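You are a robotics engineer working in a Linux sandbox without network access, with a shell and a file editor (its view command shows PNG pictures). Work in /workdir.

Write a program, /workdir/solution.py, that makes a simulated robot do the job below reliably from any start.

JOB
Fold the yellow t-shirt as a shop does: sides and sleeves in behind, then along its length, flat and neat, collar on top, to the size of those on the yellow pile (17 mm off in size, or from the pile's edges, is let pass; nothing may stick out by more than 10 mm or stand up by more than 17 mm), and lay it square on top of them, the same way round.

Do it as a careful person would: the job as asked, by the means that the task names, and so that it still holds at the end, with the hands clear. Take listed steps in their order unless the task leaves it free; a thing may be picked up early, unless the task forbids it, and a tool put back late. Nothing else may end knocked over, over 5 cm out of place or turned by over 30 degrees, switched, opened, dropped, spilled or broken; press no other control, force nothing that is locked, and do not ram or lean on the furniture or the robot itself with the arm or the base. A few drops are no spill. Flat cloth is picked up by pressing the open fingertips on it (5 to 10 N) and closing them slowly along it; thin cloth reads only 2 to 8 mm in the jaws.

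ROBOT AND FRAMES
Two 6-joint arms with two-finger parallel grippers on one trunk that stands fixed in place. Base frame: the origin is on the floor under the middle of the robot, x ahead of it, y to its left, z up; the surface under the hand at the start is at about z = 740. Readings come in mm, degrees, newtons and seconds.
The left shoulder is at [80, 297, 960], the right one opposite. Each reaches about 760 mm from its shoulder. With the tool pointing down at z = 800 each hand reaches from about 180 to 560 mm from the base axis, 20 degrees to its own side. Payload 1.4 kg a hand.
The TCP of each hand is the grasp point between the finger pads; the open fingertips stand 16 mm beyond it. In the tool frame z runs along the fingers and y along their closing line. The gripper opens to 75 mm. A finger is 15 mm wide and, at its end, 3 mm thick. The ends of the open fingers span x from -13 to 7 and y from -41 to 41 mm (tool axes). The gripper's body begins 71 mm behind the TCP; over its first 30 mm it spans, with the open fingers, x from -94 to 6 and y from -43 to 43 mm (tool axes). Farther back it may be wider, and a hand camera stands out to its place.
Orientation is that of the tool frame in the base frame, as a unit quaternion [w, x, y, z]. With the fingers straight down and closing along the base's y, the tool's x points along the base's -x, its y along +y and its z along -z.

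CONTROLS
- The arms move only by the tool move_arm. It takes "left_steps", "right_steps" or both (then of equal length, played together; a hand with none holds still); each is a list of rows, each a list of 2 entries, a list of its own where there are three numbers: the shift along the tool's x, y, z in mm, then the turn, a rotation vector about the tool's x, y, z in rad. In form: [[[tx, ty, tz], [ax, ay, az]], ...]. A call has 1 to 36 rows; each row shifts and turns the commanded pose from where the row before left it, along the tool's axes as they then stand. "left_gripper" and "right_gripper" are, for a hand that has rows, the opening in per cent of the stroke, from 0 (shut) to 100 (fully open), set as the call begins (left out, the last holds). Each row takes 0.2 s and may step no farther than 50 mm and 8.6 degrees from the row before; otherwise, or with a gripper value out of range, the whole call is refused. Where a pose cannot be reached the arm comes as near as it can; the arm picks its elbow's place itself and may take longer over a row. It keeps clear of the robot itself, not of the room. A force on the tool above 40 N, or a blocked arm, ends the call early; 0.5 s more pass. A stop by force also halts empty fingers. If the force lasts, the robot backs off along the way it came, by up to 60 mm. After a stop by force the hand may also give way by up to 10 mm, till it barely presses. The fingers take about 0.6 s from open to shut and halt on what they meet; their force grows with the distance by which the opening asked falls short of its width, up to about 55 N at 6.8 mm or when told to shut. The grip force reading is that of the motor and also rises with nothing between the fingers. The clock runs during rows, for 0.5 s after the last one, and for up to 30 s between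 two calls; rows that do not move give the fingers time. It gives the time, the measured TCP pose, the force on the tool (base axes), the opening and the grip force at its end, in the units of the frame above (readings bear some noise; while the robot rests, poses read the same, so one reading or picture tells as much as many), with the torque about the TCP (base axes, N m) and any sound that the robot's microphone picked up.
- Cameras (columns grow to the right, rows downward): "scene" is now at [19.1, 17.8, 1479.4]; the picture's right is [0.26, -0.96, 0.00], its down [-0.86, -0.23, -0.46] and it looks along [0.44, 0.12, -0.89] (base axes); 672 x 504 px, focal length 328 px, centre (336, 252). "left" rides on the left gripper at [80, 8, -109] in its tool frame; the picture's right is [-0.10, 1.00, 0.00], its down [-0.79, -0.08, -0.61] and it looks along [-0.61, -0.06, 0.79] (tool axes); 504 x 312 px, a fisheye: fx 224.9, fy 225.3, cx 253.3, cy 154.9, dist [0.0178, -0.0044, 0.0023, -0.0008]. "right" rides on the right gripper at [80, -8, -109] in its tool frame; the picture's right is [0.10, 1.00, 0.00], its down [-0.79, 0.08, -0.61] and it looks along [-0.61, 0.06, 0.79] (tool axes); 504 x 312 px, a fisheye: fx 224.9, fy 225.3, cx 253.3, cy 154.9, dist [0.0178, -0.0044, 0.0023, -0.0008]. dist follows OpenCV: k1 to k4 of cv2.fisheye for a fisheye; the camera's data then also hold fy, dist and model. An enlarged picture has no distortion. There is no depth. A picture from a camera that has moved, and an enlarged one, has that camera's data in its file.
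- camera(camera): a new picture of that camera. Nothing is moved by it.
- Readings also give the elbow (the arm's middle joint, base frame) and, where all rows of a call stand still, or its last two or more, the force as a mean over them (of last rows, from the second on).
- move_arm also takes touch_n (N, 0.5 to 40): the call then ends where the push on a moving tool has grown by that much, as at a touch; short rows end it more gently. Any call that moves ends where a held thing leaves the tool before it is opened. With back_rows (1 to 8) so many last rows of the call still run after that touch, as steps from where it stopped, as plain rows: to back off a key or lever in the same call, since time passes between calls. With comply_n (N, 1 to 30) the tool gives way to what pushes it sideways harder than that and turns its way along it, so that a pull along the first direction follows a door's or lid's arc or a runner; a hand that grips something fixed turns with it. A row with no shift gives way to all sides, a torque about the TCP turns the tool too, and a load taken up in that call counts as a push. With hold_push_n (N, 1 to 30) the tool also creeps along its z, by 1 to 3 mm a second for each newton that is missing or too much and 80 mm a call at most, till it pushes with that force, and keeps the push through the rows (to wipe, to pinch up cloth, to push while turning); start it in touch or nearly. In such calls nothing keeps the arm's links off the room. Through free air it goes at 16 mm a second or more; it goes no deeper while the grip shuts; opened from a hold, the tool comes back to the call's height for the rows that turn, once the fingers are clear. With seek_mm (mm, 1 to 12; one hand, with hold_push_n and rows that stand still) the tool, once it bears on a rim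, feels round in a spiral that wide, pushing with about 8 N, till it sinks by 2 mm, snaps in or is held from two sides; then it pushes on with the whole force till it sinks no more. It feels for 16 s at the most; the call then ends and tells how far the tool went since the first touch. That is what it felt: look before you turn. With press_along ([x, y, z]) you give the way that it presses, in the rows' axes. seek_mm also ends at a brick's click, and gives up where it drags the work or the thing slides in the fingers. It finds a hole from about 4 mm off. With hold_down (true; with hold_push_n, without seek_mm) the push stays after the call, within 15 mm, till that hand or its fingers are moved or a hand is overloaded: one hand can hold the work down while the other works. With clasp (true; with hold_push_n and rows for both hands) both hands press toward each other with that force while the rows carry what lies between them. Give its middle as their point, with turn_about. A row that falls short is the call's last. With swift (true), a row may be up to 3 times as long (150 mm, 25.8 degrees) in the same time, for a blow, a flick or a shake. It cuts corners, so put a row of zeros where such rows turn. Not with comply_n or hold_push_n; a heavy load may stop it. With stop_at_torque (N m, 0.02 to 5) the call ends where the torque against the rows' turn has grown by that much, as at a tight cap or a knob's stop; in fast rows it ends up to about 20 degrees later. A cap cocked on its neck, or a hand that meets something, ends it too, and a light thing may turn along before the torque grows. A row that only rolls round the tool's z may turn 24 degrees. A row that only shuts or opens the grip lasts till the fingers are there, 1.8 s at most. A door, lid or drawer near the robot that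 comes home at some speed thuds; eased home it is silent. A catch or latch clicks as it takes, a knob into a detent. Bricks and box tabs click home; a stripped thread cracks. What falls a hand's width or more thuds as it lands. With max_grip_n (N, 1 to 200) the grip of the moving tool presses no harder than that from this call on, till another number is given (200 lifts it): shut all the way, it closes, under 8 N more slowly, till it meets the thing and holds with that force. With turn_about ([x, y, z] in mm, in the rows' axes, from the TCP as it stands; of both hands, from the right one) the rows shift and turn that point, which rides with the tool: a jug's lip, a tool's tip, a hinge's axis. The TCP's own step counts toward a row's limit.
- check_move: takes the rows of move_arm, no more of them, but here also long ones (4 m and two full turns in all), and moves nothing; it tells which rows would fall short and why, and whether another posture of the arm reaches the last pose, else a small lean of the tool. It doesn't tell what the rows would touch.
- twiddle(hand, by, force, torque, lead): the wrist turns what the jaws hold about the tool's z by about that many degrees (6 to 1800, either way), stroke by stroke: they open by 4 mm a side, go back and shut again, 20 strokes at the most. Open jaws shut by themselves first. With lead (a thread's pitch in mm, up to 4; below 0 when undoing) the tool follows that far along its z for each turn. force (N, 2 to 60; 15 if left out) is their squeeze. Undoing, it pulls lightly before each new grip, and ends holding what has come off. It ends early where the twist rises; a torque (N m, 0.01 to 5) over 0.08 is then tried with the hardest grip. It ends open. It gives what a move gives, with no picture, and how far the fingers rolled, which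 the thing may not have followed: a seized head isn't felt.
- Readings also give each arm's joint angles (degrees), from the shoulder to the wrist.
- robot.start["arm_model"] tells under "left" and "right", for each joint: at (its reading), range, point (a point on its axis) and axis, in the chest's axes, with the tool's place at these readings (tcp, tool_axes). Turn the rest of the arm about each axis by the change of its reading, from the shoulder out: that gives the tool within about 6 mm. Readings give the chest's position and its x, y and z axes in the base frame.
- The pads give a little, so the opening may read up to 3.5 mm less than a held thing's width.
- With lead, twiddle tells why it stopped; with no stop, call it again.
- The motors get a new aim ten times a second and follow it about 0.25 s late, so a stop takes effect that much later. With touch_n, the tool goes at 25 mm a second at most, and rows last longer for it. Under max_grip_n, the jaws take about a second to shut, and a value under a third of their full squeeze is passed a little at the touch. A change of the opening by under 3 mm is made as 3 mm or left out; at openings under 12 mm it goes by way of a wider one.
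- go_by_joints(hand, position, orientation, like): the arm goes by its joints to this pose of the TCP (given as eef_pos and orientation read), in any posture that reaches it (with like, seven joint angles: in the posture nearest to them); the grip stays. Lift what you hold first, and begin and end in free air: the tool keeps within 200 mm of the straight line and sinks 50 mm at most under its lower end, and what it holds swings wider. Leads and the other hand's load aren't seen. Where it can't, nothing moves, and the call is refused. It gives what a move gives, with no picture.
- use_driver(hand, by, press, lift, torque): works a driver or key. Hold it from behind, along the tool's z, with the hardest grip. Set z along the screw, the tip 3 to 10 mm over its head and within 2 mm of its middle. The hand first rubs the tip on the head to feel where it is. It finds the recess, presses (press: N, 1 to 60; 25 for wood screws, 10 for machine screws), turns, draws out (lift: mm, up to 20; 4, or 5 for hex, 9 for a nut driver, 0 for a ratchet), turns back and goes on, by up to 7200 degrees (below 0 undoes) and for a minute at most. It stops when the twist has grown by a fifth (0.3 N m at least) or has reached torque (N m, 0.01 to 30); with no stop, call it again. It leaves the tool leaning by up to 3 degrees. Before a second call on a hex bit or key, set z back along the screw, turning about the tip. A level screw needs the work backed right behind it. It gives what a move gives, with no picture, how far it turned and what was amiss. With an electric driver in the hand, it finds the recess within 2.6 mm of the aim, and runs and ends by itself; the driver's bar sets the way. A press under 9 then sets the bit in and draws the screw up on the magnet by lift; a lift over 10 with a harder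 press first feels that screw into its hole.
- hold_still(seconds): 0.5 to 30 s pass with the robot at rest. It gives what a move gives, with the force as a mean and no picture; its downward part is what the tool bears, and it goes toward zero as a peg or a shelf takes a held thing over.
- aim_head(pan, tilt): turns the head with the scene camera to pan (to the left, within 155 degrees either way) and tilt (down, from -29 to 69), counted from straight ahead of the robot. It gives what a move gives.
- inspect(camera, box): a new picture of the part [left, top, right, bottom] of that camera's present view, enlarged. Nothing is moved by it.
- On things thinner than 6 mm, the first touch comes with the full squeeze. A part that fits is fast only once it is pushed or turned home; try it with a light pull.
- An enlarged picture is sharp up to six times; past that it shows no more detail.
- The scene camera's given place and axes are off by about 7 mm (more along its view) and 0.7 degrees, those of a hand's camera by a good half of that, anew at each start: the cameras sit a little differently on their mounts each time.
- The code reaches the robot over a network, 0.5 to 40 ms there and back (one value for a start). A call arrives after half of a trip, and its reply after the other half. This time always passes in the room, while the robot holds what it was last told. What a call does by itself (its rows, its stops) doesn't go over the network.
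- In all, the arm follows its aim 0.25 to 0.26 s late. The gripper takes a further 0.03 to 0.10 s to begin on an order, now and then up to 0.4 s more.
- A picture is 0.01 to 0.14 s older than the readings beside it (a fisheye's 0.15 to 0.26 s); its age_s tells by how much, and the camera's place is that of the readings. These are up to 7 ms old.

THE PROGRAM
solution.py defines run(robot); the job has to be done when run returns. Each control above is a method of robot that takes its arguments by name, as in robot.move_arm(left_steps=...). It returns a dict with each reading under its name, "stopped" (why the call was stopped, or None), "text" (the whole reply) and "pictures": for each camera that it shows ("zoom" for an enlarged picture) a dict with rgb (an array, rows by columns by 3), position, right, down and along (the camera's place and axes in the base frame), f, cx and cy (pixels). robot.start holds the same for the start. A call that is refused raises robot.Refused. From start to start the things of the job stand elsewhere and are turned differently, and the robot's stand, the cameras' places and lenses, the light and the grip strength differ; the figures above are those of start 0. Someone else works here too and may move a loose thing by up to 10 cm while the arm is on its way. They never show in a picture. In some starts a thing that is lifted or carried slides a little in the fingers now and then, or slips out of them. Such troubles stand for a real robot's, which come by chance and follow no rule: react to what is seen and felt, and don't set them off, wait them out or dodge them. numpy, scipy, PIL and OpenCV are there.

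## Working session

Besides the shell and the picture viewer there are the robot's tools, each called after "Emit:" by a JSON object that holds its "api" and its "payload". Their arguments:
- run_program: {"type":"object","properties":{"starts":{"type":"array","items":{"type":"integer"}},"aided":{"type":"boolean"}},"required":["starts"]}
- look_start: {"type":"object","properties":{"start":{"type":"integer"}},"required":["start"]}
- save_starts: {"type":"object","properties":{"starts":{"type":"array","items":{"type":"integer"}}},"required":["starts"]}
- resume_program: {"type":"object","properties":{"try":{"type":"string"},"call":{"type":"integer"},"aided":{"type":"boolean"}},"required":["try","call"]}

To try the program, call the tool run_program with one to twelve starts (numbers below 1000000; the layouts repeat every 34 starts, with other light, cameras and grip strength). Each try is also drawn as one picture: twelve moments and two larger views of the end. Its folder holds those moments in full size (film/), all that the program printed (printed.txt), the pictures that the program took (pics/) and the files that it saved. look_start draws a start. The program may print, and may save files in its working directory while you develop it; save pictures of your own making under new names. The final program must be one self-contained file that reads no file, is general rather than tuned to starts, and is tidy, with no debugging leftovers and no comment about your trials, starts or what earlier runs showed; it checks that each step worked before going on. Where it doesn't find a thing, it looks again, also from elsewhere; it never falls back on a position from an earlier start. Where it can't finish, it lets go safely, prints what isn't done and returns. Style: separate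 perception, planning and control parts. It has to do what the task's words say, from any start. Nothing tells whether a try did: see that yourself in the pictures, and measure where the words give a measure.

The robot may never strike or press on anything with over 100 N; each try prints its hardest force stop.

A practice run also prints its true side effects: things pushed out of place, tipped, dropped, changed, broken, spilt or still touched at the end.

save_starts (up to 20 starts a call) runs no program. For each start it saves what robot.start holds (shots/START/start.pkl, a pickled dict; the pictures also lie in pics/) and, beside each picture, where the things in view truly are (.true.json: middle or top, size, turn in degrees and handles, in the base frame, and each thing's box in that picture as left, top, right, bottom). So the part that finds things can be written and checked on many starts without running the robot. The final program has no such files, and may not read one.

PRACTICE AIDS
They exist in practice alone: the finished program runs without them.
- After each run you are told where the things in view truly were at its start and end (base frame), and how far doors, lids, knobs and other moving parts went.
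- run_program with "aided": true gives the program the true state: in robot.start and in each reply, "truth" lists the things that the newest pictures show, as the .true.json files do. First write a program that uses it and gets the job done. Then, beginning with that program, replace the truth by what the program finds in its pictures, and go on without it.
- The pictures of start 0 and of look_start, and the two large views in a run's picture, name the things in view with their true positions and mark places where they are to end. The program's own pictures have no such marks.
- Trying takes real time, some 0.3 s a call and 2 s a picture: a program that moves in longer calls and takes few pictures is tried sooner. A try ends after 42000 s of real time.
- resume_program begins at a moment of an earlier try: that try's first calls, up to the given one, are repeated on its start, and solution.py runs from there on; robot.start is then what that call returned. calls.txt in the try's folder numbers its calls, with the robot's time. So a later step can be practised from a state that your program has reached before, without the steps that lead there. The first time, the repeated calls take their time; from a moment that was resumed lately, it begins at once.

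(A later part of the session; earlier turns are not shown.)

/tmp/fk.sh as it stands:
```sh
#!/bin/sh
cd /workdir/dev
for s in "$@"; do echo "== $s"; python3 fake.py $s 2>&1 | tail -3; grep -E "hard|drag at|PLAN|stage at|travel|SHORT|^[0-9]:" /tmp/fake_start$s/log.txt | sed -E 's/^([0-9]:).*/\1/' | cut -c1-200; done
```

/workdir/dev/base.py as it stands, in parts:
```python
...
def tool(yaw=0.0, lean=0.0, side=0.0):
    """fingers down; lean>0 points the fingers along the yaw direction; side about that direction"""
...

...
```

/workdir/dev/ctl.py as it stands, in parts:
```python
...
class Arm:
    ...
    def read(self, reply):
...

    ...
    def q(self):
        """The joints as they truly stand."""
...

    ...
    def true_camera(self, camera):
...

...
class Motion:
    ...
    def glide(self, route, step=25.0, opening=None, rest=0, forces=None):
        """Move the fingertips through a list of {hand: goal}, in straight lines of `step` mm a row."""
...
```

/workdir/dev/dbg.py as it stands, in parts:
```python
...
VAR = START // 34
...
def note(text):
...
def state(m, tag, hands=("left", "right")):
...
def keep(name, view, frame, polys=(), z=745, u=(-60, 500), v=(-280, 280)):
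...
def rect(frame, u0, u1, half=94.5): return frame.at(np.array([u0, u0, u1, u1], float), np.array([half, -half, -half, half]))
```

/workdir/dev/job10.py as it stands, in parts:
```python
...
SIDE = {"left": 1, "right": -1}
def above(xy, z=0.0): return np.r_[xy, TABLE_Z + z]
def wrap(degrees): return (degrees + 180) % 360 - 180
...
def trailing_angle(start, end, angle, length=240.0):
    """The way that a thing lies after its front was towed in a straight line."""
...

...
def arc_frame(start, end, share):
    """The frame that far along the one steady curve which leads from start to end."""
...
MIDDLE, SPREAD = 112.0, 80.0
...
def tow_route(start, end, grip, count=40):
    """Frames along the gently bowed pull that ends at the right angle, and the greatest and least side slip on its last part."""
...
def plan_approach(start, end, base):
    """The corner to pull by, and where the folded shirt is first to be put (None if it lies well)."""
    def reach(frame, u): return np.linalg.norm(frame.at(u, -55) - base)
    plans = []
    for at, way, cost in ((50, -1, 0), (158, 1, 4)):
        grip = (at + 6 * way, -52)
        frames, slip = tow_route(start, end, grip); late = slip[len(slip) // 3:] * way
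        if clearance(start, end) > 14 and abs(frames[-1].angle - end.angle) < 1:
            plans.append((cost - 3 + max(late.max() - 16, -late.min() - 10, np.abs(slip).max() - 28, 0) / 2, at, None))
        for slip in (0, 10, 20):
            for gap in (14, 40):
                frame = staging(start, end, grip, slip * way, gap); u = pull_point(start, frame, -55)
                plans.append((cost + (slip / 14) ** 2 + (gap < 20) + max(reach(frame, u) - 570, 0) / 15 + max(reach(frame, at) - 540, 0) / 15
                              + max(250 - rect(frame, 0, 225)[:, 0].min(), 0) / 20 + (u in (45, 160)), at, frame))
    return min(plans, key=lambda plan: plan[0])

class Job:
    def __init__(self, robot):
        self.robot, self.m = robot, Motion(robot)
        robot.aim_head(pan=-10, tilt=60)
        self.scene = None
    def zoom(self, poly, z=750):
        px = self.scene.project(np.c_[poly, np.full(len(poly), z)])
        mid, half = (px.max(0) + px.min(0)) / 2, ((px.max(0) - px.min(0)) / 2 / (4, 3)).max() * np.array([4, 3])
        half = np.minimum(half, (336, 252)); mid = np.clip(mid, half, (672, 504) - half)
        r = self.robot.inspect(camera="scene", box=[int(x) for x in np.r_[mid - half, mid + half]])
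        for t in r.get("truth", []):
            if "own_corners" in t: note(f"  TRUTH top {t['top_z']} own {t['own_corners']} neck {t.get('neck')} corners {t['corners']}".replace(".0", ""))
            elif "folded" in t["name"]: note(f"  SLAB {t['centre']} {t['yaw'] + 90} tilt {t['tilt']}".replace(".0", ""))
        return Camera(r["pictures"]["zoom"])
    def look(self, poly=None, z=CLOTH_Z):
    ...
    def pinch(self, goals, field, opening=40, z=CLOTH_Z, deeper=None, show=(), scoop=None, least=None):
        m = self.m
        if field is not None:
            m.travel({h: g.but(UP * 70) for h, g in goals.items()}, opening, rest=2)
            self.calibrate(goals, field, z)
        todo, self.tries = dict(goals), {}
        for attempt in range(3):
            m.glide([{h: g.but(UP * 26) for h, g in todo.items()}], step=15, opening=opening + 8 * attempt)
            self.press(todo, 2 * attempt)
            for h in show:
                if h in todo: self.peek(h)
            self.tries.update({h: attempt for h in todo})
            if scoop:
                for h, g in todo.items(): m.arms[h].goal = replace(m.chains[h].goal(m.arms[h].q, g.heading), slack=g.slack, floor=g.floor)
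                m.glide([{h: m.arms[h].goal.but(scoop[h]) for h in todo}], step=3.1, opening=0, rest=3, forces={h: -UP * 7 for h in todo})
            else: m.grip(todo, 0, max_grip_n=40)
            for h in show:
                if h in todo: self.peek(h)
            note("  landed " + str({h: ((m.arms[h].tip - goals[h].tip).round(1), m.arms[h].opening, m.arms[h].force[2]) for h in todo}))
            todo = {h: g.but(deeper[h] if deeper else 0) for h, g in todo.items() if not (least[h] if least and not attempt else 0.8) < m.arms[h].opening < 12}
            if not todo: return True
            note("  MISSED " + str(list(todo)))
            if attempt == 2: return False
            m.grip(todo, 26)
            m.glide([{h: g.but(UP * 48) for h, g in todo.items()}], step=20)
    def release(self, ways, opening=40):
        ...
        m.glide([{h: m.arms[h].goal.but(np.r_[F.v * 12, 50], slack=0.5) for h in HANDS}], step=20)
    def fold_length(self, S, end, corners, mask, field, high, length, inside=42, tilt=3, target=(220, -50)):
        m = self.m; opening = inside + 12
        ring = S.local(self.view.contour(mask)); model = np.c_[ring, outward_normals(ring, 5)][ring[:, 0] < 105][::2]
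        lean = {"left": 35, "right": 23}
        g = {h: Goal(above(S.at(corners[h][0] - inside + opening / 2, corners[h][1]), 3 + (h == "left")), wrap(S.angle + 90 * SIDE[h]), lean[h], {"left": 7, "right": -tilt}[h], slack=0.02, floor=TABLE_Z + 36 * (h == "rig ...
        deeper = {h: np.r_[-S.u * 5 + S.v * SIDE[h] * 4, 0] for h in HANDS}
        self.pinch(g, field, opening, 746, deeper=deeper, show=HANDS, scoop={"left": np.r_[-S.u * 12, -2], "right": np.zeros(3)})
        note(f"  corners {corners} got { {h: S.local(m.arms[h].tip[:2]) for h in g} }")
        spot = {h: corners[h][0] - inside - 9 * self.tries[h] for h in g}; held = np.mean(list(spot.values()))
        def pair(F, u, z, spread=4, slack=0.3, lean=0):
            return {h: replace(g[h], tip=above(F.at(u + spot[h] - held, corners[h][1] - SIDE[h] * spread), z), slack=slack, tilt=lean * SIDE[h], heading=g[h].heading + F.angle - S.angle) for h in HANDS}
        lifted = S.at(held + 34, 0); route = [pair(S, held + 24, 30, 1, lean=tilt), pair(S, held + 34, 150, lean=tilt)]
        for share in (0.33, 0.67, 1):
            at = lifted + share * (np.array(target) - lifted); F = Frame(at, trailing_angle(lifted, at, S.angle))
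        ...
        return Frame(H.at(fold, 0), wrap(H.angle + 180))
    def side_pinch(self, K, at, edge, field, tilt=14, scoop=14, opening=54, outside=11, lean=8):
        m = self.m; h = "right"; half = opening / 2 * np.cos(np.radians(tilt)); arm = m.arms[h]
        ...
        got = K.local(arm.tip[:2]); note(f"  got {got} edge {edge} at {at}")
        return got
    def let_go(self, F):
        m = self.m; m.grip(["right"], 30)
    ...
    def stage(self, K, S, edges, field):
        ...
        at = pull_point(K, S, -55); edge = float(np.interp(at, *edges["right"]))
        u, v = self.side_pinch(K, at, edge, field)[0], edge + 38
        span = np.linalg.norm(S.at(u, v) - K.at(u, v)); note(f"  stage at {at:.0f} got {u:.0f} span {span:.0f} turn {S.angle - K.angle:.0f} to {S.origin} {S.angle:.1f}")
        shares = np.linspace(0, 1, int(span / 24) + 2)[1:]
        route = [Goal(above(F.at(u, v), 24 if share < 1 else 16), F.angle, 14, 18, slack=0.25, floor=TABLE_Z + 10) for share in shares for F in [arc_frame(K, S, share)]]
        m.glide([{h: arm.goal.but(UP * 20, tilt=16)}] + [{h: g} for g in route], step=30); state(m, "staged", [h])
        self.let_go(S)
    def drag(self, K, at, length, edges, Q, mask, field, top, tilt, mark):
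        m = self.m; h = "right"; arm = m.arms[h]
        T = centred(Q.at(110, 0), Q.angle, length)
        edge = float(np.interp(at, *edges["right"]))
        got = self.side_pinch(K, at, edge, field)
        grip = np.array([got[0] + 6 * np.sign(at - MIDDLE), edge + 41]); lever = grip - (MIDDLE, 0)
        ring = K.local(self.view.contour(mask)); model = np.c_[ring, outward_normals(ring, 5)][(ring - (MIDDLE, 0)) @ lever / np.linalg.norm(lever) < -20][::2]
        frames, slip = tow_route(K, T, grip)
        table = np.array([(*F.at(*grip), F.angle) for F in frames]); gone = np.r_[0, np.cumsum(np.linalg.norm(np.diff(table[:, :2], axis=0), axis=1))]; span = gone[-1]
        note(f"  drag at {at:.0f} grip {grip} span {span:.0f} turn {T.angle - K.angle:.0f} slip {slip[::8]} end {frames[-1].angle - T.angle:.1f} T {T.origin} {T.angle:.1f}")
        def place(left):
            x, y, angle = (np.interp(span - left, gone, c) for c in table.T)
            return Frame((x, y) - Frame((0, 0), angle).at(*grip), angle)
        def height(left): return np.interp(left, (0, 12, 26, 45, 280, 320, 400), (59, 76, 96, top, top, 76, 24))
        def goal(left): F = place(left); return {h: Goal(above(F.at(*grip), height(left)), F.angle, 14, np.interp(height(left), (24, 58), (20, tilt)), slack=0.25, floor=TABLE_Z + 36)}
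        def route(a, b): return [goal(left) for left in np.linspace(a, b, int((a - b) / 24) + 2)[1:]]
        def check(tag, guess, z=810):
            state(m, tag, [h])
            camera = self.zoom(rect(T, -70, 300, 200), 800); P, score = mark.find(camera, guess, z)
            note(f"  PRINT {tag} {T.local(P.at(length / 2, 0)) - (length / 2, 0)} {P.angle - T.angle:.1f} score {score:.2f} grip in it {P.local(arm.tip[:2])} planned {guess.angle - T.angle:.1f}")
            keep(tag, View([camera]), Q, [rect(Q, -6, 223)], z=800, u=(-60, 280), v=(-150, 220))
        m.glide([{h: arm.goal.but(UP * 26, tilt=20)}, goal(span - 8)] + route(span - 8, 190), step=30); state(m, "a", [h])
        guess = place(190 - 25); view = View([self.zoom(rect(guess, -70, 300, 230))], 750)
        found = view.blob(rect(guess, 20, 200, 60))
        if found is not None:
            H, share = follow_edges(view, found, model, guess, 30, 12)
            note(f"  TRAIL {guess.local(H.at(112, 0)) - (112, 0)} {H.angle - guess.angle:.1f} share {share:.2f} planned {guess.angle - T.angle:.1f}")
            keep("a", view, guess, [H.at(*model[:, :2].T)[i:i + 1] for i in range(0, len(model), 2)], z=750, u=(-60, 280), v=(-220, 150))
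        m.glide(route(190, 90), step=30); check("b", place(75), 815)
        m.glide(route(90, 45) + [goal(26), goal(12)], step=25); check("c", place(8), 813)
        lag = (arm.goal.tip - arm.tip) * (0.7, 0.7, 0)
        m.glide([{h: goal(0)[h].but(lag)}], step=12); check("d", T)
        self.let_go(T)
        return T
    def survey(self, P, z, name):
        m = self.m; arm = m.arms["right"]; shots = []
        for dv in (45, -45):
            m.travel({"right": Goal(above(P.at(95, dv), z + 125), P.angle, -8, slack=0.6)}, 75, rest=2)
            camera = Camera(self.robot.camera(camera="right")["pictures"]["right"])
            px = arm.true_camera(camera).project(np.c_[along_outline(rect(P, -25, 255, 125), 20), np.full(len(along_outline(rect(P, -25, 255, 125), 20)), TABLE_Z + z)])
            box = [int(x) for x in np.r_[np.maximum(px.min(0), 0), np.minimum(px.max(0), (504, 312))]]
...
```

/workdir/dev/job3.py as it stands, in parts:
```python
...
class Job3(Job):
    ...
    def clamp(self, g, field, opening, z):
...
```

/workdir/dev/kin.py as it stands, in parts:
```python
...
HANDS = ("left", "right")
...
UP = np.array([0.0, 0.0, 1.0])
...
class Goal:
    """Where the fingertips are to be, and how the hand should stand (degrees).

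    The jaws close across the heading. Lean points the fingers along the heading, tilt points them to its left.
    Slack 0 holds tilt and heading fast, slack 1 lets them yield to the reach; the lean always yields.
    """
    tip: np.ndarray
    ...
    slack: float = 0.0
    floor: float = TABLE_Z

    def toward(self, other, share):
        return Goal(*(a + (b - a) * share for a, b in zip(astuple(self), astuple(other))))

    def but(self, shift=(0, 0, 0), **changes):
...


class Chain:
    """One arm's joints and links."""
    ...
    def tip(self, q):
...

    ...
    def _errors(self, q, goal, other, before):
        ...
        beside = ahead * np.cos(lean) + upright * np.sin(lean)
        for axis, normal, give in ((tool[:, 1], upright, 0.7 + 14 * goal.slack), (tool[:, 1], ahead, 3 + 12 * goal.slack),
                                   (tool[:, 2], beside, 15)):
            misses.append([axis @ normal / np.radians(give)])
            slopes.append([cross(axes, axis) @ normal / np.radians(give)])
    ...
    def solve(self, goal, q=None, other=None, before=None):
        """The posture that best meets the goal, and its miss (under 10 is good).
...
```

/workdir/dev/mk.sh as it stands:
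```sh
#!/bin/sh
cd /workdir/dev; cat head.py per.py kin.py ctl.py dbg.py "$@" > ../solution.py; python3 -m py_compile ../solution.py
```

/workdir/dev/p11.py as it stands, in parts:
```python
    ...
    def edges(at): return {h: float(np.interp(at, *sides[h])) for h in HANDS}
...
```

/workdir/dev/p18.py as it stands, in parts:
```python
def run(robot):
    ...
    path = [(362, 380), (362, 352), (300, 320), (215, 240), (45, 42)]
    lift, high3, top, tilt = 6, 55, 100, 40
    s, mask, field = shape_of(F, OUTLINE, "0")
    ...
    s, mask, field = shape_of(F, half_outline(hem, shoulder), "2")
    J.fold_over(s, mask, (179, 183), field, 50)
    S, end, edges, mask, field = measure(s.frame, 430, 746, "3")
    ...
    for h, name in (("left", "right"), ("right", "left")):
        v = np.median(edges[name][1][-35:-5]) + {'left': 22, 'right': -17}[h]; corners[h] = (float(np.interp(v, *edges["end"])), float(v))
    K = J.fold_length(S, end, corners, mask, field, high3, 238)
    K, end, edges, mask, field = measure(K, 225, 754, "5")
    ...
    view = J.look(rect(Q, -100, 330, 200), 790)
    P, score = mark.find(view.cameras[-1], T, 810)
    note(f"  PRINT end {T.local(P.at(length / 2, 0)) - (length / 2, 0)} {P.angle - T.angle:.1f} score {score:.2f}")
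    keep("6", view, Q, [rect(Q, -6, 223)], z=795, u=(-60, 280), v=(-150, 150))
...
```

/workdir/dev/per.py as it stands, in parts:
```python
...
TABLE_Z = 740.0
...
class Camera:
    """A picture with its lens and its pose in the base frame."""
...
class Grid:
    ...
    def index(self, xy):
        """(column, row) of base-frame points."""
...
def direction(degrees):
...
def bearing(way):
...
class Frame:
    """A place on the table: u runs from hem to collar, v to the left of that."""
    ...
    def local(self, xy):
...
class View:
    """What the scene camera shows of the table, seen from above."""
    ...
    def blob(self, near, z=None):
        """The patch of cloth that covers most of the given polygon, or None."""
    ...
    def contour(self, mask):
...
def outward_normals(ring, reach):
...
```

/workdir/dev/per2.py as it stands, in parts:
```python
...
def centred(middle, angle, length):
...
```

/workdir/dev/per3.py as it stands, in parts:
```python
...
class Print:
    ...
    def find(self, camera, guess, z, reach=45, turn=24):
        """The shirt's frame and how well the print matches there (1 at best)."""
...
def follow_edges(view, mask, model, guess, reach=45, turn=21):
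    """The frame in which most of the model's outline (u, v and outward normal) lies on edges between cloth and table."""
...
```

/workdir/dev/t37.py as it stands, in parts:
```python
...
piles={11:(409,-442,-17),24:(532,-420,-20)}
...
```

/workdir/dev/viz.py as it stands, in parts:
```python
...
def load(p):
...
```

```bash
cd /workdir/dev; cp kin.py kin3.py; python3 - <<'E'
s=open('kin.py').read()
s=s.replace('''    Slack 0 holds tilt and heading fast, slack 1 lets them yield to the reach; the lean always yields.
''','''    Slack 0 holds tilt and heading fast, slack 1 lets them yield to the reach; the lean yields.
    Firm 1 holds lean and heading fast instead, and the tilt yields.
''')
s=s.replace('''    floor: float = TABLE_Z

    def toward''','''    floor: float = TABLE_Z
    firm: float = 0.0

    def toward''')
s=s.replace('''        for axis, normal, give in ((tool[:, 1], upright, 0.7 + 14 * goal.slack), (tool[:, 1], ahead, 3 + 12 * goal.slack),
                                   (tool[:, 2], beside, 15)):
''','''        gives = (1 - goal.firm) * np.array([0.7 + 14 * goal.slack, 3 + 12 * goal.slack, 15]) + goal.firm * np.array([8, 1, 2.5])
        for axis, normal, give in zip((tool[:, 1], tool[:, 1], tool[:, 2]), (upright, ahead, beside), gives):
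''')
open('kin.py','w').write(s)
E
./mk.sh per2.py per3.py job10.py p18.py
cat > t40.py <<'E'
exec(open('/workdir/dev/t37.py').read().split("if __name__")[0])
import pickle
st=pickle.load(open('/workdir/shots/0/start.pkl','rb')); C=Chain(st,'right')
for s,(x,y,a) in sorted(piles.items(),key=lambda p:p[1][0]):
    T=centred((x,y),a,232); K=centred((420,25),22,232)
    c,at,S=plan_approach(K,T,base); S=S or K; o=f'{s:2d} {x:4.0f} {y:5.0f} {a:4.0f} at {at:3d} '
    grip=(at+6*np.sign(at-112),-52); fr,sl=tow_route(S,T,grip)
    for lean in (2,8,14,20,28):
        g0=Goal(above(S.at(at,-78),7),S.angle,lean,14,floor=TABLE_Z+36); q,m0=C.solve(g0); l0=C.goal(q,S.angle).lean
        out=[]
        for F,z in ((fr[20],100),(fr[34],100),(fr[-1],57)):
            g=Goal(above(F.at(*grip),z),F.angle,l0,24,floor=TABLE_Z+36,firm=1); q,m=C.solve(g,q); r=C.goal(q,F.angle); out.append((m,r.tilt,r.lean-l0,r.heading-F.angle))
        w=max(out)
        o+=f'| l{l0:3.0f} m{w[0]:3.0f} t{w[1]:3.0f} dl{w[2]:3.0f} dh{w[3]:3.0f}'
    print(o)
E
python3 t40.py
```

```text
14  275  -351    3 at  50 | l  2 m  0 t 24 dl  0 dh -0| l  8 m  0 t 24 dl  0 dh -0| l 14 m  0 t 24 dl  0 dh -0| l 20 m  0 t 24 dl -0 dh -0| l 28 m  9 t 32 dl -7 dh -1
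26  308  -332   14 at  50 | l  2 m  0 t 24 dl  0 dh -0| l  8 m  0 t 24 dl  0 dh -0| l 14 m  0 t 24 dl  0 dh -0| l 20 m  0 t 24 dl  0 dh -0| l 28 m  0 t 23 dl -1 dh -0
 7  309  -401  -27 at  50 | l  2 m  0 t 23 dl -0 dh -0| l  8 m  2 t 16 dl -2 dh -0| l 14 m  9 t  9 dl -6 dh -0| l 20 m 23 t  4 dl-11 dh -0| l 28 m 51 t -4 dl-19 dh  0
21  310  -425  -20 at  50 | l  5 m  0 t 24 dl  0 dh -0| l  9 m  0 t 24 dl  0 dh -0| l 14 m  0 t 24 dl  0 dh -0| l 20 m  0 t 29 dl -1 dh  0| l 28 m  3 t 37 dl -2 dh  0
28  313  -513    6 at  50 | l  2 m  0 t 24 dl  0 dh -0| l  8 m  0 t 24 dl  0 dh -0| l 14 m  0 t 24 dl  0 dh -0| l 20 m  0 t 24 dl  0 dh -0| l 28 m  0 t 24 dl  0 dh -0
10  317  -292   30 at  50 | l  2 m  0 t 24 dl  0 dh -0| l  8 m  0 t 24 dl  0 dh -0| l 14 m  0 t 24 dl  0 dh -0| l 20 m  0 t 24 dl  0 dh -0| l 28 m  0 t 24 dl  0 dh -0
13  319  -362   -2 at  50 | l  3 m  0 t 24 dl  0 dh -0| l  8 m  0 t 24 dl  0 dh -0| l 14 m  0 t 24 dl  0 dh -0| l 20 m  0 t 27 dl -0 dh  0| l 28 m  1 t 33 dl -1 dh  0
33  321  -425  -24 at  50 | l  4 m  0 t 24 dl  0 dh -0| l  9 m  0 t 24 dl  0 dh -0| l 14 m  1 t 31 dl -1 dh  0| l 20 m  4 t 38 dl -2 dh  0| l 28 m 51 t -4 dl-19 dh  0
 6  324  -461   28 at  50 | l  2 m  0 t 24 dl  0 dh -0| l  8 m  0 t 24 dl  0 dh -0| l 14 m  0 t 24 dl  0 dh -0| l 20 m  0 t 24 dl  0 dh -0| l 28 m  0 t 24 dl  0 dh -0
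22  328  -383    3 at  50 | l  3 m  0 t 24 dl  0 dh -0| l  8 m  0 t 24 dl  0 dh -0| l 14 m  0 t 24 dl  0 dh -0| l 20 m  0 t 24 dl  0 dh -0| l 28 m  0 t 24 dl  0 dh -0
29  337  -453   -1 at  50 | l  4 m  0 t 24 dl  0 dh -0| l  9 m  0 t 24 dl  0 dh -0| l 14 m  0 t 24 dl  0 dh -0| l 20 m  0 t 24 dl  0 dh -0| l 28 m  0 t 24 dl  0 dh -0
25  354  -352  -14 at  50 | l 15 m 11 t  8 dl -7 dh -0| l 15 m 11 t  8 dl -7 dh -0| l 17 m 14 t  6 dl -8 dh -0| l 21 m 25 t  2 dl-12 dh -0| l 28 m 50 t-10 dl-19 dh  0
15  363  -464   18 at  50 | l  3 m  0 t 24 dl  0 dh -0| l  8 m  0 t 24 dl  0 dh -0| l 14 m  0 t 24 dl  0 dh -0| l 20 m  0 t 24 dl  0 dh -0| l 28 m  0 t 24 dl  0 dh -0
23  363  -329    2 at  50 | l 15 m  1 t 31 dl -1 dh  0| l 15 m  1 t 31 dl -1 dh  0| l 16 m  2 t 34 dl -1 dh  0| l 21 m  4 t 39 dl -2 dh  0| l 28 m 40 t -3 dl-17 dh -0
31  364  -472   26 at  50 | l  2 m  0 t 23 dl  0 dh  0| l  8 m  0 t 24 dl  0 dh -0| l 14 m  0 t 24 dl  0 dh -0| l 20 m  0 t 24 dl  0 dh -0| l 28 m  0 t 24 dl  0 dh -0
12  365  -348  -20 at  50 | l 18 m 14 t  4 dl -8 dh -0| l 18 m 14 t  4 dl -8 dh -0| l 18 m 15 t  4 dl -8 dh -0| l 21 m 22 t -1 dl-11 dh -0| l 28 m 39 t-25 dl-17 dh -0
 0  367  -370   20 at  50 | l  3 m  0 t 24 dl  0 dh -0| l  8 m  0 t 24 dl  0 dh -0| l 14 m  0 t 24 dl  0 dh -0| l 20 m  0 t 24 dl  0 dh -0| l 28 m  0 t 24 dl  0 dh -0
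 9  368  -305   12 at  50 | l  8 m  0 t 24 dl -0 dh  0| l 10 m  0 t 24 dl  0 dh -0| l 15 m  0 t 24 dl  0 dh -0| l 20 m  0 t 24 dl -0 dh  0| l 28 m  2 t 34 dl -2 dh  0
 3  370  -378    6 at  50 | l  8 m  0 t 24 dl -0 dh  0| l 10 m  0 t 24 dl  0 dh -0| l 15 m  0 t 24 dl  0 dh -0| l 20 m  0 t 24 dl  0 dh -0| l 28 m  0 t 24 dl  0 dh -0
 5  370  -526  -18 at  50 | l 29 m  0 t 24 dl -0 dh  0| l 29 m  0 t 24 dl -0 dh  0| l 29 m  0 t 24 dl -0 dh  0| l 29 m  0 t 24 dl -0 dh  0| l 30 m  0 t 24 dl -0 dh  0
17  371  -486   28 at  50 | l  2 m  0 t 20 dl  0 dh  0| l  8 m  0 t 22 dl  0 dh -0| l 14 m  0 t 24 dl  0 dh -0| l 20 m  0 t 24 dl  0 dh -0| l 28 m  0 t 24 dl  0 dh -0
 1  373  -417    1 at  50 | l 11 m  0 t 24 dl -0 dh  0| l 12 m  0 t 24 dl  0 dh -0| l 15 m  0 t 24 dl  0 dh -0| l 20 m  0 t 24 dl  0 dh -0| l 28 m  0 t 24 dl  0 dh -0
19  380  -452  -28 at  50 | l 25 m  4 t 38 dl -2 dh  0| l 25 m  4 t 38 dl -2 dh  0| l 25 m  4 t 38 dl -2 dh  0| l 25 m  4 t 38 dl -2 dh  0| l 29 m  6 t 42 dl -4 dh  0
 8  395  -349    0 at  50 | l 23 m  0 t 25 dl -0 dh  0| l 23 m  0 t 25 dl -0 dh  0| l 23 m  0 t 25 dl -0 dh  0| l 24 m  0 t 25 dl -0 dh  0| l 29 m  1 t 32 dl -2 dh  0
18  396  -285    4 at  50 | l  8 m  0 t 24 dl  0 dh -0| l 10 m  0 t 24 dl  0 dh -0| l 15 m  0 t 24 dl  0 dh -0| l 20 m  0 t 24 dl  0 dh -0| l 28 m  4 t 29 dl -5 dh  0
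 2  404  -302  -13 at  50 | l 10 m  0 t 24 dl -0 dh -0| l 11 m  0 t 24 dl  0 dh -0| l 15 m  0 t 24 dl  0 dh -0| l 20 m  2 t 17 dl -3 dh -0| l 28 m 12 t  3 dl -8 dh -0
27  406  -446    0 at  50 | l 30 m  0 t 24 dl -0 dh  0| l 30 m  0 t 24 dl -0 dh  0| l 30 m  0 t 24 dl -0 dh  0| l 30 m  0 t 24 dl -0 dh  0| l 30 m  0 t 24 dl -0 dh  0
11  409  -442  -17 at  50 | l 31 m  0 t 24 dl -0 dh  0| l 31 m  0 t 24 dl -0 dh  0| l 31 m  0 t 24 dl -0 dh  0| l 31 m  0 t 24 dl -0 dh  0| l 31 m  0 t 24 dl -0 dh  0
 4  422  -376   16 at  50 | l 15 m  0 t 24 dl -0 dh  0| l 15 m  0 t 24 dl -0 dh  0| l 16 m  0 t 24 dl  0 dh -0| l 21 m  0 t 24 dl  0 dh -0| l 28 m  0 t 24 dl  0 dh -0
32  452  -307  -12 at 158 | l  2 m  0 t 24 dl  0 dh  0| l  8 m  0 t 24 dl  0 dh -0| l 14 m  0 t 24 dl  0 dh  0| l 14 m  0 t 24 dl  0 dh  0| l 14 m  0 t 24 dl  0 dh  0
16  479  -476   14 at  50 | l 32 m  0 t 23 dl  0 dh -0| l 32 m  0 t 23 dl  0 dh -0| l 32 m  0 t 23 dl  0 dh -0| l 32 m  0 t 23 dl  0 dh -0| l 32 m  0 t 23 dl  0 dh -0
30  484  -344  -20 at 158 | l  2 m  0 t 24 dl  0 dh -0| l  8 m  0 t 24 dl  0 dh -0| l 14 m  0 t 24 dl  0 dh  0| l 20 m  0 t 24 dl  0 dh -0| l 28 m  0 t 24 dl  0 dh -0
20  526  -349  -16 at 158 | l  2 m  5 t 21 dl  5 dh  0| l  8 m  0 t 24 dl  0 dh -0| l 14 m  0 t 24 dl  0 dh -0| l 20 m  0 t 24 dl  0 dh -0| l 28 m  0 t 24 dl  0 dh -0
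24  532  -420  -20 at 158 | l  2 m 20 t 16 dl 11 dh -0| l  8 m  5 t 20 dl  5 dh -0| l 14 m  0 t 24 dl  0 dh -0| l 20 m  0 t 24 dl  0 dh -0| l 28 m  0 t 24 dl  0 dh -0
```

```bash
cd /workdir/dev; cp kin3.py kin.py; python3 - <<'E'
s=open('kin.py').read()
s=s.replace('''    Slack 0 holds tilt and heading fast, slack 1 lets them yield to the reach; the lean always yields.
''','''    Slack 0 holds tilt and heading fast, slack 1 lets them yield to the reach; the lean always yields.
    A firm goal (1) keeps an edge that was pinched at this lean pointing along the heading, whatever else yields.
''')
s=s.replace('''    floor: float = TABLE_Z

    def toward''','''    floor: float = TABLE_Z
    firm: float = 0.0

    def toward''')
s=s.replace('''        for axis, normal, give in ((tool[:, 1], upright, 0.7 + 14 * goal.slack), (tool[:, 1], ahead, 3 + 12 * goal.slack),
                                   (tool[:, 2], beside, 15)):
''','''        squares = (tool[:, 1], upright, 0.7 + 14 * goal.slack), (tool[:, 1], ahead, 3 + 12 * goal.slack), (tool[:, 2], beside, 15)
        if goal.firm > 0.5:
            edge = tool[:, 2] * np.sin(lean) - tool[:, 0] * np.cos(lean)
            squares = (tool[:, 1], upright, 6), (edge, left, 1), (edge, UP, 5)
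        for axis, normal, give in squares:
''')
open('kin.py','w').write(s)

j=open('job10.py').read()
# scoop in three rows
j=j.replace("step=3.1, opening=0, rest=3, forces={h: -UP * 7 for h in todo})","step=max(np.linalg.norm(scoop[h]) for h in todo) / 3 + 0.1, opening=0, rest=4, forces={h: -UP * 7 for h in todo})")
j=j.replace("            if scoop:\n","            if scoop and any(np.any(scoop[h]) for h in todo):\n")
a=j.index("    def fold_length("); b=j.index("    def side_pinch(")
j=j[:a]+'''    def fold_length(self, S, end, corners, mask, field, high, length, in_turn, inside=42, tilt=3, target=(220, -50)):
        m = self.m; opening = inside + 12
        ring = S.local(self.view.contour(mask)); model = np.c_[ring, outward_normals(ring, 5)][ring[:, 0] < 105][::2]
        lean = {"left": 33, "right": 25}
        g = {h: Goal(above(S.at(corners[h][0] - inside + opening / 2, corners[h][1]), 3 + (h == "left")), wrap(S.angle + 90 * SIDE[h]), lean[h], {"left": 6, "right": -tilt}[h], slack=0.02, floor=TABLE_Z + 36 * (h == "right")) for h in HANDS}
        deeper = {h: np.r_[-S.u * 5 + S.v * SIDE[h] * 4, 0] for h in HANDS}
        if in_turn:
            self.pinch({"left": replace(g["left"], lean=16, tilt=5)}, field, opening, 746, deeper=deeper, show=["left"], scoop={"left": np.r_[-S.u * 9, -2]}); tries = self.tries
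            m.glide([{"left": replace(g["left"], tip=m.arms["left"].tip + UP * 12, lean=35, tilt=3)}])
            self.pinch({"right": replace(g["right"], lean=23)}, field, opening, 746, deeper=deeper, show=["right"]); self.tries.update(tries)
        else: self.pinch(g, field, opening, 746, deeper=deeper, show=HANDS, scoop={"left": np.r_[-S.u * 14, -2], "right": np.zeros(3)})
        note(f"  corners {corners} got { {h: S.local(m.arms[h].tip[:2]) for h in g} }")
        spot = {h: corners[h][0] - {"left": 32 if in_turn else 27, "right": inside}[h] - 9 * self.tries[h] for h in g}; held = np.mean(list(spot.values()))
        def pair(F, u, z, rise, spread=4, slack=0.3, lean=0):
            more = {h: (spot[h] - held) * direction(rise) for h in HANDS}
            return {h: replace(g[h], tip=above(F.at(u + more[h][0], corners[h][1] - SIDE[h] * spread), z + more[h][1]), slack=slack, tilt=lean * SIDE[h], heading=g[h].heading + F.angle - S.angle) for h in HANDS}
        lifted = S.at(held + 34, 0); route = [pair(S, held + 20, 30, 10, 1, lean=tilt), pair(S, held + 34, 150, 40, lean=tilt)]
        for share in (0.33, 0.67, 1):
            at = lifted + share * (np.array(target) - lifted); F = Frame(at, trailing_angle(lifted, at, S.angle))
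            route.append(pair(F, 0, 150 + 35 * share, 50, lean=tilt))
        m.glide(route, step=22)
        state(m, "towed")
        guess = Frame(F.at(95 - held, 0), F.angle)
        view = View([self.zoom(rect(guess, -90, 260, 190))], 746)
        mask = view.blob(rect(guess, 0, 90, 70)); H = guess
        if mask is not None:
            H, share = follow_edges(view, mask & self.free, model, guess)
            note(f"  hem guess {guess.origin} {guess.angle:.1f} found {guess.local(H.origin)} {H.angle - guess.angle:.1f} share {share:.2f} hands {H.local(at)}")
            keep("t", view, guess, [H.at(*model[:, :2].T)[i:i + 1] for i in range(0, len(model), 2)], u=(-90, 300), v=(-160, 160))
            if share < 0.35: H = guess
        fold = end - length; r = held - fold
        last = np.sqrt(r ** 2 - (high - 25) ** 2)
        m.glide([pair(H, H.local(at)[0] - 12, 184, 60), pair(H, fold + 40, 178, 85), pair(H, fold - 40, 165, 110), pair(H, fold - 0.62 * r, max(125, high + 30), 135), pair(H, fold - 0.9 * last, max(80, high + 12), 160), pair(H, fold - last, high, 180)], step=22)
        P = Frame(H.at(fold, 0), wrap(H.angle + 180))
        keep("l", View([self.zoom(rect(P, -60, 290, 200))]), P, [rect(P, 0, 225)], z=764, u=(-40, 255), v=(-150, 150))
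        self.release({h: np.r_[-H.u * 10 - H.v * SIDE[h] * 12, 45] for h in g}, 68)
        return P
'''+j[b:]
j=j.replace("outside=11, lean=8):","outside=11, lean=10):")
j=j.replace('''        return got
''','''        now = arm.chain.goal(arm.q, K.angle); self.clamp = now.heading - K.angle, now.lean
        return got
    def holding(self, F, grip, z, tilt):
        return {"right": Goal(above(F.at(*grip), z), F.angle + self.clamp[0], self.clamp[1], tilt, floor=TABLE_Z + 16, firm=1)}
''')
a=j.index("        route = [Goal(above(F.at(u, v), 24"); b=j.index("        self.let_go(S)")
j=j[:a]+'''        route = [self.holding(arc_frame(K, S, share), (u, v), 24 if share < 1 else 16, 18) for share in shares]
        m.glide([{h: arm.goal.but(UP * 20, tilt=16)}] + route, step=30); state(m, "staged", [h])
'''+j[b:]
j=j.replace("u, v = self.side_pinch(K, at, edge, field)[0], edge + 38","u, v = self.side_pinch(K, at, edge, field)[0], edge + 32")
a=j.index("    def drag("); b=j.index("    def survey(")
j=j[:a]+'''    def drag(self, K, at, length, edges, Q, mask, field, top, tilt, mark):
        m = self.m; h = "right"; arm = m.arms[h]; way = np.sign(at - MIDDLE)
        T = centred(Q.at(110, 0), Q.angle, length)
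        before = self.corners
        edge = float(np.interp(at, *edges["right"]))
        got = self.side_pinch(K, at, edge, field)
        pull = np.array([got[0] + 6 * way, edge + 41]); lever = pull - (MIDDLE, 0)
        grip = got + ((-12, 5) if way < 0 else (3, -2))
        frames, slip = tow_route(K, centred(Q.at(110, 0), Q.angle - 2 * way, length), pull)
        table = np.array([(*F.at(*pull), F.angle) for F in frames]); gone = np.r_[0, np.cumsum(np.linalg.norm(np.diff(table[:, :2], axis=0), axis=1))]; span = gone[-1]
        note(f"  drag at {at:.0f} grip {grip} span {span:.0f} turn {T.angle - K.angle:.0f} slip {slip[::8]} end {frames[-1].angle - T.angle:.1f} T {T.origin} {T.angle:.1f} clamp {np.array(self.clamp)}")
        def place(left):
            x, y, angle = (np.interp(span - left, gone, c) for c in table.T)
            return Frame((x, y) - Frame((0, 0), angle).at(*pull), angle)
        def height(left): return np.interp(left, (8, 20, 34, 52, 280, 320, 400), (58, 76, 96, top, top, 76, 24))
        def goal(left): return self.holding(place(left), grip, height(left), np.interp(height(left), (24, 58), (18, tilt)))
        def route(a, b): return [goal(left) for left in np.linspace(a, b, int((a - b) / 24) + 2)[1:]]
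        shots = {}
        def shoot(tag):
            shots[tag] = dict(arm.true_camera(Camera(self.robot.camera(camera=h)["pictures"][h])).__dict__, tip=arm.tip, corners=self.corners, slab=self.slab)
            pickle.dump((shots, K.origin, K.angle, T.origin, T.angle, length, before), open("shots.pkl", "wb"))
        def check(tag, guess, z=810):
            state(m, tag, [h])
            camera = self.zoom(rect(T, -70, 300, 200), 800); P, score = mark.find(camera, guess, z)
            note(f"  PRINT {tag} {T.local(P.at(length / 2, 0)) - (length / 2, 0)} {P.angle - T.angle:.1f} score {score:.2f} grip in it {P.local(arm.tip[:2])} planned {guess.angle - T.angle:.1f}")
            keep(tag, View([camera]), Q, [rect(Q, -6, 223)], z=800, u=(-60, 280), v=(-150, 220)); shoot(tag)
        def truth_error():
            """where the centre has to go and by what it has to turn (aided)"""
            if self.corners is None: return np.zeros(2), 0.0
            def ordered(c, angle): l = Frame(c.mean(0), angle).local(c); return c[np.argsort(np.arctan2(l[:, 1], l[:, 0]))]
            a, b = ordered(before[:, :2], K.angle), ordered(self.corners[:, :2], T.angle)
            box = bearing((a[1] - a[0]) + (a[2] - a[3]) + np.array([[0, 1], [-1, 0]]) @ ((a[3] - a[0]) + (a[2] - a[1])))
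            use = [i for i in range(4) if i != (0 if way < 0 else 1)]; p, q = a[use] - a[use].mean(0), b[use] - b[use].mean(0)
            turn = np.degrees(np.arctan2((p[:, 0] * q[:, 1] - p[:, 1] * q[:, 0]).sum(), (p * q).sum()))
            centre = b[use].mean(0) + Frame((0, 0), turn).at(*(a.mean(0) + 7 * direction(box) - a[use].mean(0)))
            slab = self.slab or (Q.at(108, 0), Q.angle)
            shift, by = slab[0] - centre, wrap(slab[1] - box - turn); note(f"  TRUE ERROR {-Frame((0, 0), T.angle).local(shift)} {-by:.1f}")
            return shift, by
        m.glide([self.holding(K, grip, 18, tilt)], step=20, rest=1); shoot("ref")
        m.glide([goal(span - 8)] + route(span - 8, 90), step=30); check("b", place(75), 815)
        m.glide(route(90, 52) + [goal(34), goal(20), goal(8)], step=25); check("d", T)
        F = place(8)
        for tag in "ef":
            shift, by = truth_error(); shift = shift * min(1, 30 / (np.linalg.norm(shift) + 1e-6))
            F = centred(F.at(length / 2, 0) + shift, F.angle + np.clip(1.2 * by, -14, 14), length)
            m.glide([self.holding(F, grip, 58, tilt)], step=8); check(tag, T)
        truth_error()
        self.let_go(T)
        self.truth_error = truth_error
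        return T
'''+j[b:]
j=j.replace('''        self.scene = None
''','''        self.scene = self.corners = self.slab = None
''')
j=j.replace('''        for t in r.get("truth", []):
''','''        for t in r.get("truth", []):
            if "own_corners" in t and len(t["corners"]) == 4: self.corners = np.array(t["corners"], float)
            if "own_corners" not in t and "folded" in t["name"] and t["centre"][2] > 762: self.slab = np.array(t["centre"][:2], float), wrap(t["yaw"] + 90)
''')
j=j.replace("for at, way, cost in ((50, -1, 0), (158, 1, 4)):","for at, way, cost in ((50, -1, 0), (158, 1, 4), (144, 1, 6.5)):")
j=j.replace("max(250 - rect(frame, 0, 225)[:, 0].min(), 0) / 20","max(240 - rect(frame, 0, 225)[:, 0].min(), 0) / 12")
open('job11.py','w').write(j)

p=open('p18.py').read()
p=p.replace("lift, high3, top, tilt = 6, 55, 100, 40","lift, high3, top, tilt = 6, 55, 100, 24")
p=p.replace("(179, 183)","(184, 188)")
p=p.replace("{'left': 22, 'right': -17}","{'left': 18, 'right': -17}")
p=p.replace("high3, 238)","high3, 238, VAR % 2 == 1)")
p=p.replace('''    P, score = mark.find(view.cameras[-1], T, 810)
''','''    J.truth_error()
    P, score = mark.find(view.cameras[-1], T, 810)
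''')
open('p19.py','w').write(p)
E
./mk.sh per2.py per3.py job11.py p19.py; grep -n '"corners"' ../shots/0/pics/000_scene.true.json | head -2 | cut -c1-600; python3 t38.py | tail -8 | cut -c1-150; /tmp/fk.sh 44 66 7 12 | cut -c1-220
```

```text
1:{"time_s": 0.0, "things": [{"name": "yellow t-shirt", "centre": [487.0, 161.0, 742.0], "corners": [[243.0, 13.0, 742.0], [581.0, -100.0, 743.0], [621.0, 403.0, 743.0], [270.0, 345.0, 742.0]], "top_z": 748.0, "own_corners": [[270.0, 345.0, 742.0], [243.0, 13.0, 742.0], [581.0, -100.0, 743.0], [621.0, 403.0, 743.0]], "lies_open": 1.0, "neck": [689.0, 145.0, 742.0], "box": [238, 157, 413, 319]}, {"name": "folded yellow t-shirt", "centre": [367.0, -370.0, 771.0], "size": [189.0, 229.0, 21.0], "yaw": -70.0, "tilt": 0, "foot_top_z": [761.0, 782.0], "box": [495, 261, 601, 359]}, {"name": "folded ye
27  406  -446    0 cost  3.0 at 50 c [ 608. -223.] a 40 u 112 R 584 gap 41 min gap 32 [-23. -20. -19. -18.] 0.0
11  409  -442  -17 cost  8.9 at 50 c [ 658. -299.] a 21 u 127 R 633 gap 27 min gap 16 [-23. -20. -19. -18.] 0.0
 4  422  -376   16 cost  1.9 at 50 c [ 577. -123.] a 35 u 124 R 576 gap 26 min gap 17 [-12. -10. -10.  -9.] 0.0
32  452  -307  -12 cost  9.6 at 144 c [344. -74.] a -12 u 105 R 317 gap 17 min gap 17 [-0. -0.  0.  0.] 0.0
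16  479  -476   14 cost  6.0 at 50 c [ 616. -234.] a 51 u 104 R 594 gap 18 min gap 15 [-23. -20. -19. -18.] 0.0
30  484  -344  -20 cost  6.5 at 144 c [401. -69.] a -20 u 153 R 397 gap 42 min gap 42 [-0. -0.  0.  0.] 0.0
20  526  -349  -16 cost  4.8 at 158 c [365. -64.] a -16 u 126 R 352 gap 41 min gap 41 [-0. -0.  0.  0.] -0.0
24  532  -420  -20 cost  4.0 at 158 c [ 391. -124.] a -20 u 133 R 352 gap 41 min gap 41 [-0.  0. -0. -0.] 0.0
== 44
t 155.49999999999994
0:
1:
2:
3:
5:
PLAN cost -2.8 at 50 None
  drag at 50 grip [ 20.9 -64.9] span 358 turn 11 slip [ 52.2  25.1   6.4  -6.1 -13.6] end 2.0 T [ 215.7 -350.5] 30.0 clamp [-0.7  6.7]
== 66
t 170.29999999999998
0:
1:
2:
3:
5:
PLAN cost 9.7 at 144 (array([342.7, -73.3]), -12)
  stage at 97 got 79 span 140 turn -31 to [233.2 -50. ] -12.0
7:
  drag at 144 grip [132.8 -78.4] span 286 turn 0 slip [ 51.1  24.1   1.3 -17.  -27.9] end -2.0 T [ 337.6 -282.7] -12.0 clamp [-0.5  7.5]
== 7
t 159.19999999999996
0:
1:
2:
3:
5:
PLAN cost 1.1 at 50 (array([ 604.5, -343.6]), -27)
  stage at 158 got 139 span 406 turn -46 to [ 504.7 -292.8] -27.0
7:
  drag at 50 grip [ 20.  -65.9] span 312 turn -0 slip [ 27.3  12.1   1.5  -5.8 -10.6] end 2.0 T [ 204.8 -347.9] -27.0 clamp [-0.7  6.4]
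== 12
t 162.5999999999999
0:
1:
2:
3:
5:
PLAN cost 4.8 at 50 (array([ 629.8, -207.1]), 20)
  stage at 134 got 116 span 306 turn 0 to [ 524.3 -244.9] 19.7
  hard goal miss 21 gap 519 r [ 653. -260.  756.] q [  0.  75.  34.  47.  75. -16.]
  hard goal miss 34 gap 520 r [ 669. -306.  836.] q [ -3.  66.  34.  49.  76. -19.]
7:
  drag at 50 grip [ 20.1 -55.1] span 330 turn -40 slip [ -5.  -12.4 -18.8 -23.8 -26.4] end 2.0 T [ 255.1 -308. ] -20.0 clamp [-0.9 11.6]
```

```bash
cd /workdir/dev; sed -i 's/(144, 1, 6.5)/(144, 1, 7.5)/; s#max(240 - rect(frame, 0, 225)\[:, 0\].min(), 0) / 12#max(230 - rect(frame, 0, 225)[:, 0].min(), 0) / 10#' job11.py; ./mk.sh per2.py per3.py job11.py p19.py; python3 t38.py | tail -5 | cut -c1-150; /tmp/fk.sh 462 696 | cut -c1-220; grep -c . /tmp/fake_start462/log.txt; grep -A3 -E "^\[(towed|d|e|f)\]" /tmp/fake_start462/log.txt | cut -c1-200
```

```text
32  452  -307  -12 cost 10.0 at 144 c [344. -74.] a -12 u 105 R 317 gap 17 min gap 17 [-0. -0.  0.  0.] 0.0
16  479  -476   14 cost  6.0 at 50 c [ 616. -234.] a 51 u 104 R 594 gap 18 min gap 15 [-23. -20. -19. -18.] 0.0
30  484  -344  -20 cost  6.0 at 158 c [358. -80.] a -20 u 125 R 334 gap 17 min gap 17 [-0. -0.  0.  0.] 0.0
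20  526  -349  -16 cost  4.0 at 158 c [365. -64.] a -16 u 126 R 352 gap 41 min gap 41 [-0. -0.  0.  0.] -0.0
24  532  -420  -20 cost  4.0 at 158 c [ 391. -124.] a -20 u 133 R 352 gap 41 min gap 41 [-0.  0. -0. -0.] 0.0
== 462
t 172.19999999999993
0:
1:
2:
3:
5:
PLAN cost 4.0 at 158 (array([363.6, -63.4]), -16)
  stage at 117 got 98 span 125 turn -35 to [256.  -32.5] -16.0
7:
  drag at 158 grip [146.2 -79.8] span 340 turn 0 slip [ 35.2  14.2  -0.6 -10.8 -17.1] end -2.0 T [ 413.5 -316.8] -16.0 clamp [-0.5  7.4]
== 696
t 165.89999999999995
0:
1:
2:
3:
5:
PLAN cost 5.8 at 50 (array([ 615.4, -234.5]), 51)
  stage at 102 got 83 span 336 turn 31 to [ 544.4 -321.2] 50.7
  hard goal miss 24 gap 519 r [ 642. -293.  756.] q [  0.  74.  34.  53.  80. -47.]
  hard goal miss 44 gap 519 r [ 679. -324.  836.] q [ -1.  67.  34.  49.  84. -47.]
7:
  hard goal miss 39 gap 522 r [ 634. -330.  747.] q [-10.  76.  34.  52.  60. -35.]
  hard goal miss 37 gap 522 r [ 632. -328.  746.] q [-10.  76.  34.  52.  60. -35.]
  drag at 50 grip [ 19.3 -39.8] span 305 turn -37 slip [ -3.3 -11.5 -18.6 -24.1 -27.3] end 2.0 T [ 365.5 -504.3] 14.0 clamp [-16.1  24.8]
117
[towed] t=106.3 real=4 gap=57
    l tip=[191.7  20.6 928.8] e=[-0.  0. -0.] h/l/t=-71/33/3 F=[-0.7  0.7 -1.1] o=2.5
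    r tip=[ 248.6 -121.6  921.2] e=[0. 0. 0.] h/l/t=109/25/-3 F=[0.7 0.1 0. ] o=2.5
  TRUTH top 748 own [[256, 145, 742], [339, -178, 742], [695, -176, 743], [571, 313, 743]] neck [719, 91, 742] corners [[256, 145, 742], [339, -178, 742], [695, -176, 743], [571, 313, 743]]
--
[d] t=153.6 real=5 gap=527
    r tip=[ 529.4 -426.4  797.9] e=[-0.1 -0.2 -0.1] h/l/t=-18/7/24 F=[0.7 0.1 0. ] o=2.5
  TRUTH top 748 own [[256, 145, 742], [339, -178, 742], [695, -176, 743], [571, 313, 743]] neck [719, 91, 742] corners [[256, 145, 742], [339, -178, 742], [695, -176, 743], [571, 313, 743]]
  SLAB [526, -349, 771] -16 tilt 0
--
[e] t=155.1 real=5 gap=528
    r tip=[ 512.6 -455.5  798. ] e=[-0. -0. -0.] h/l/t=-32/7/24 F=[0.7 0.1 0. ] o=2.5
  TRUTH top 748 own [[256, 145, 742], [339, -178, 742], [695, -176, 743], [571, 313, 743]] neck [719, 91, 742] corners [[256, 145, 742], [339, -178, 742], [695, -176, 743], [571, 313, 743]]
  SLAB [526, -349, 771] -16 tilt 0
--
[f] t=156.4 real=6 gap=529
    r tip=[ 496.5 -479.7  798. ] e=[-0.  0. -0.] h/l/t=-46/7/24 F=[0.7 0.1 0. ] o=2.5
  TRUTH top 748 own [[256, 145, 742], [339, -178, 742], [695, -176, 743], [571, 313, 743]] neck [719, 91, 742] corners [[256, 145, 742], [339, -178, 742], [695, -176, 743], [571, 313, 743]]
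  SLAB [526, -349, 771] -16 tilt 0
```

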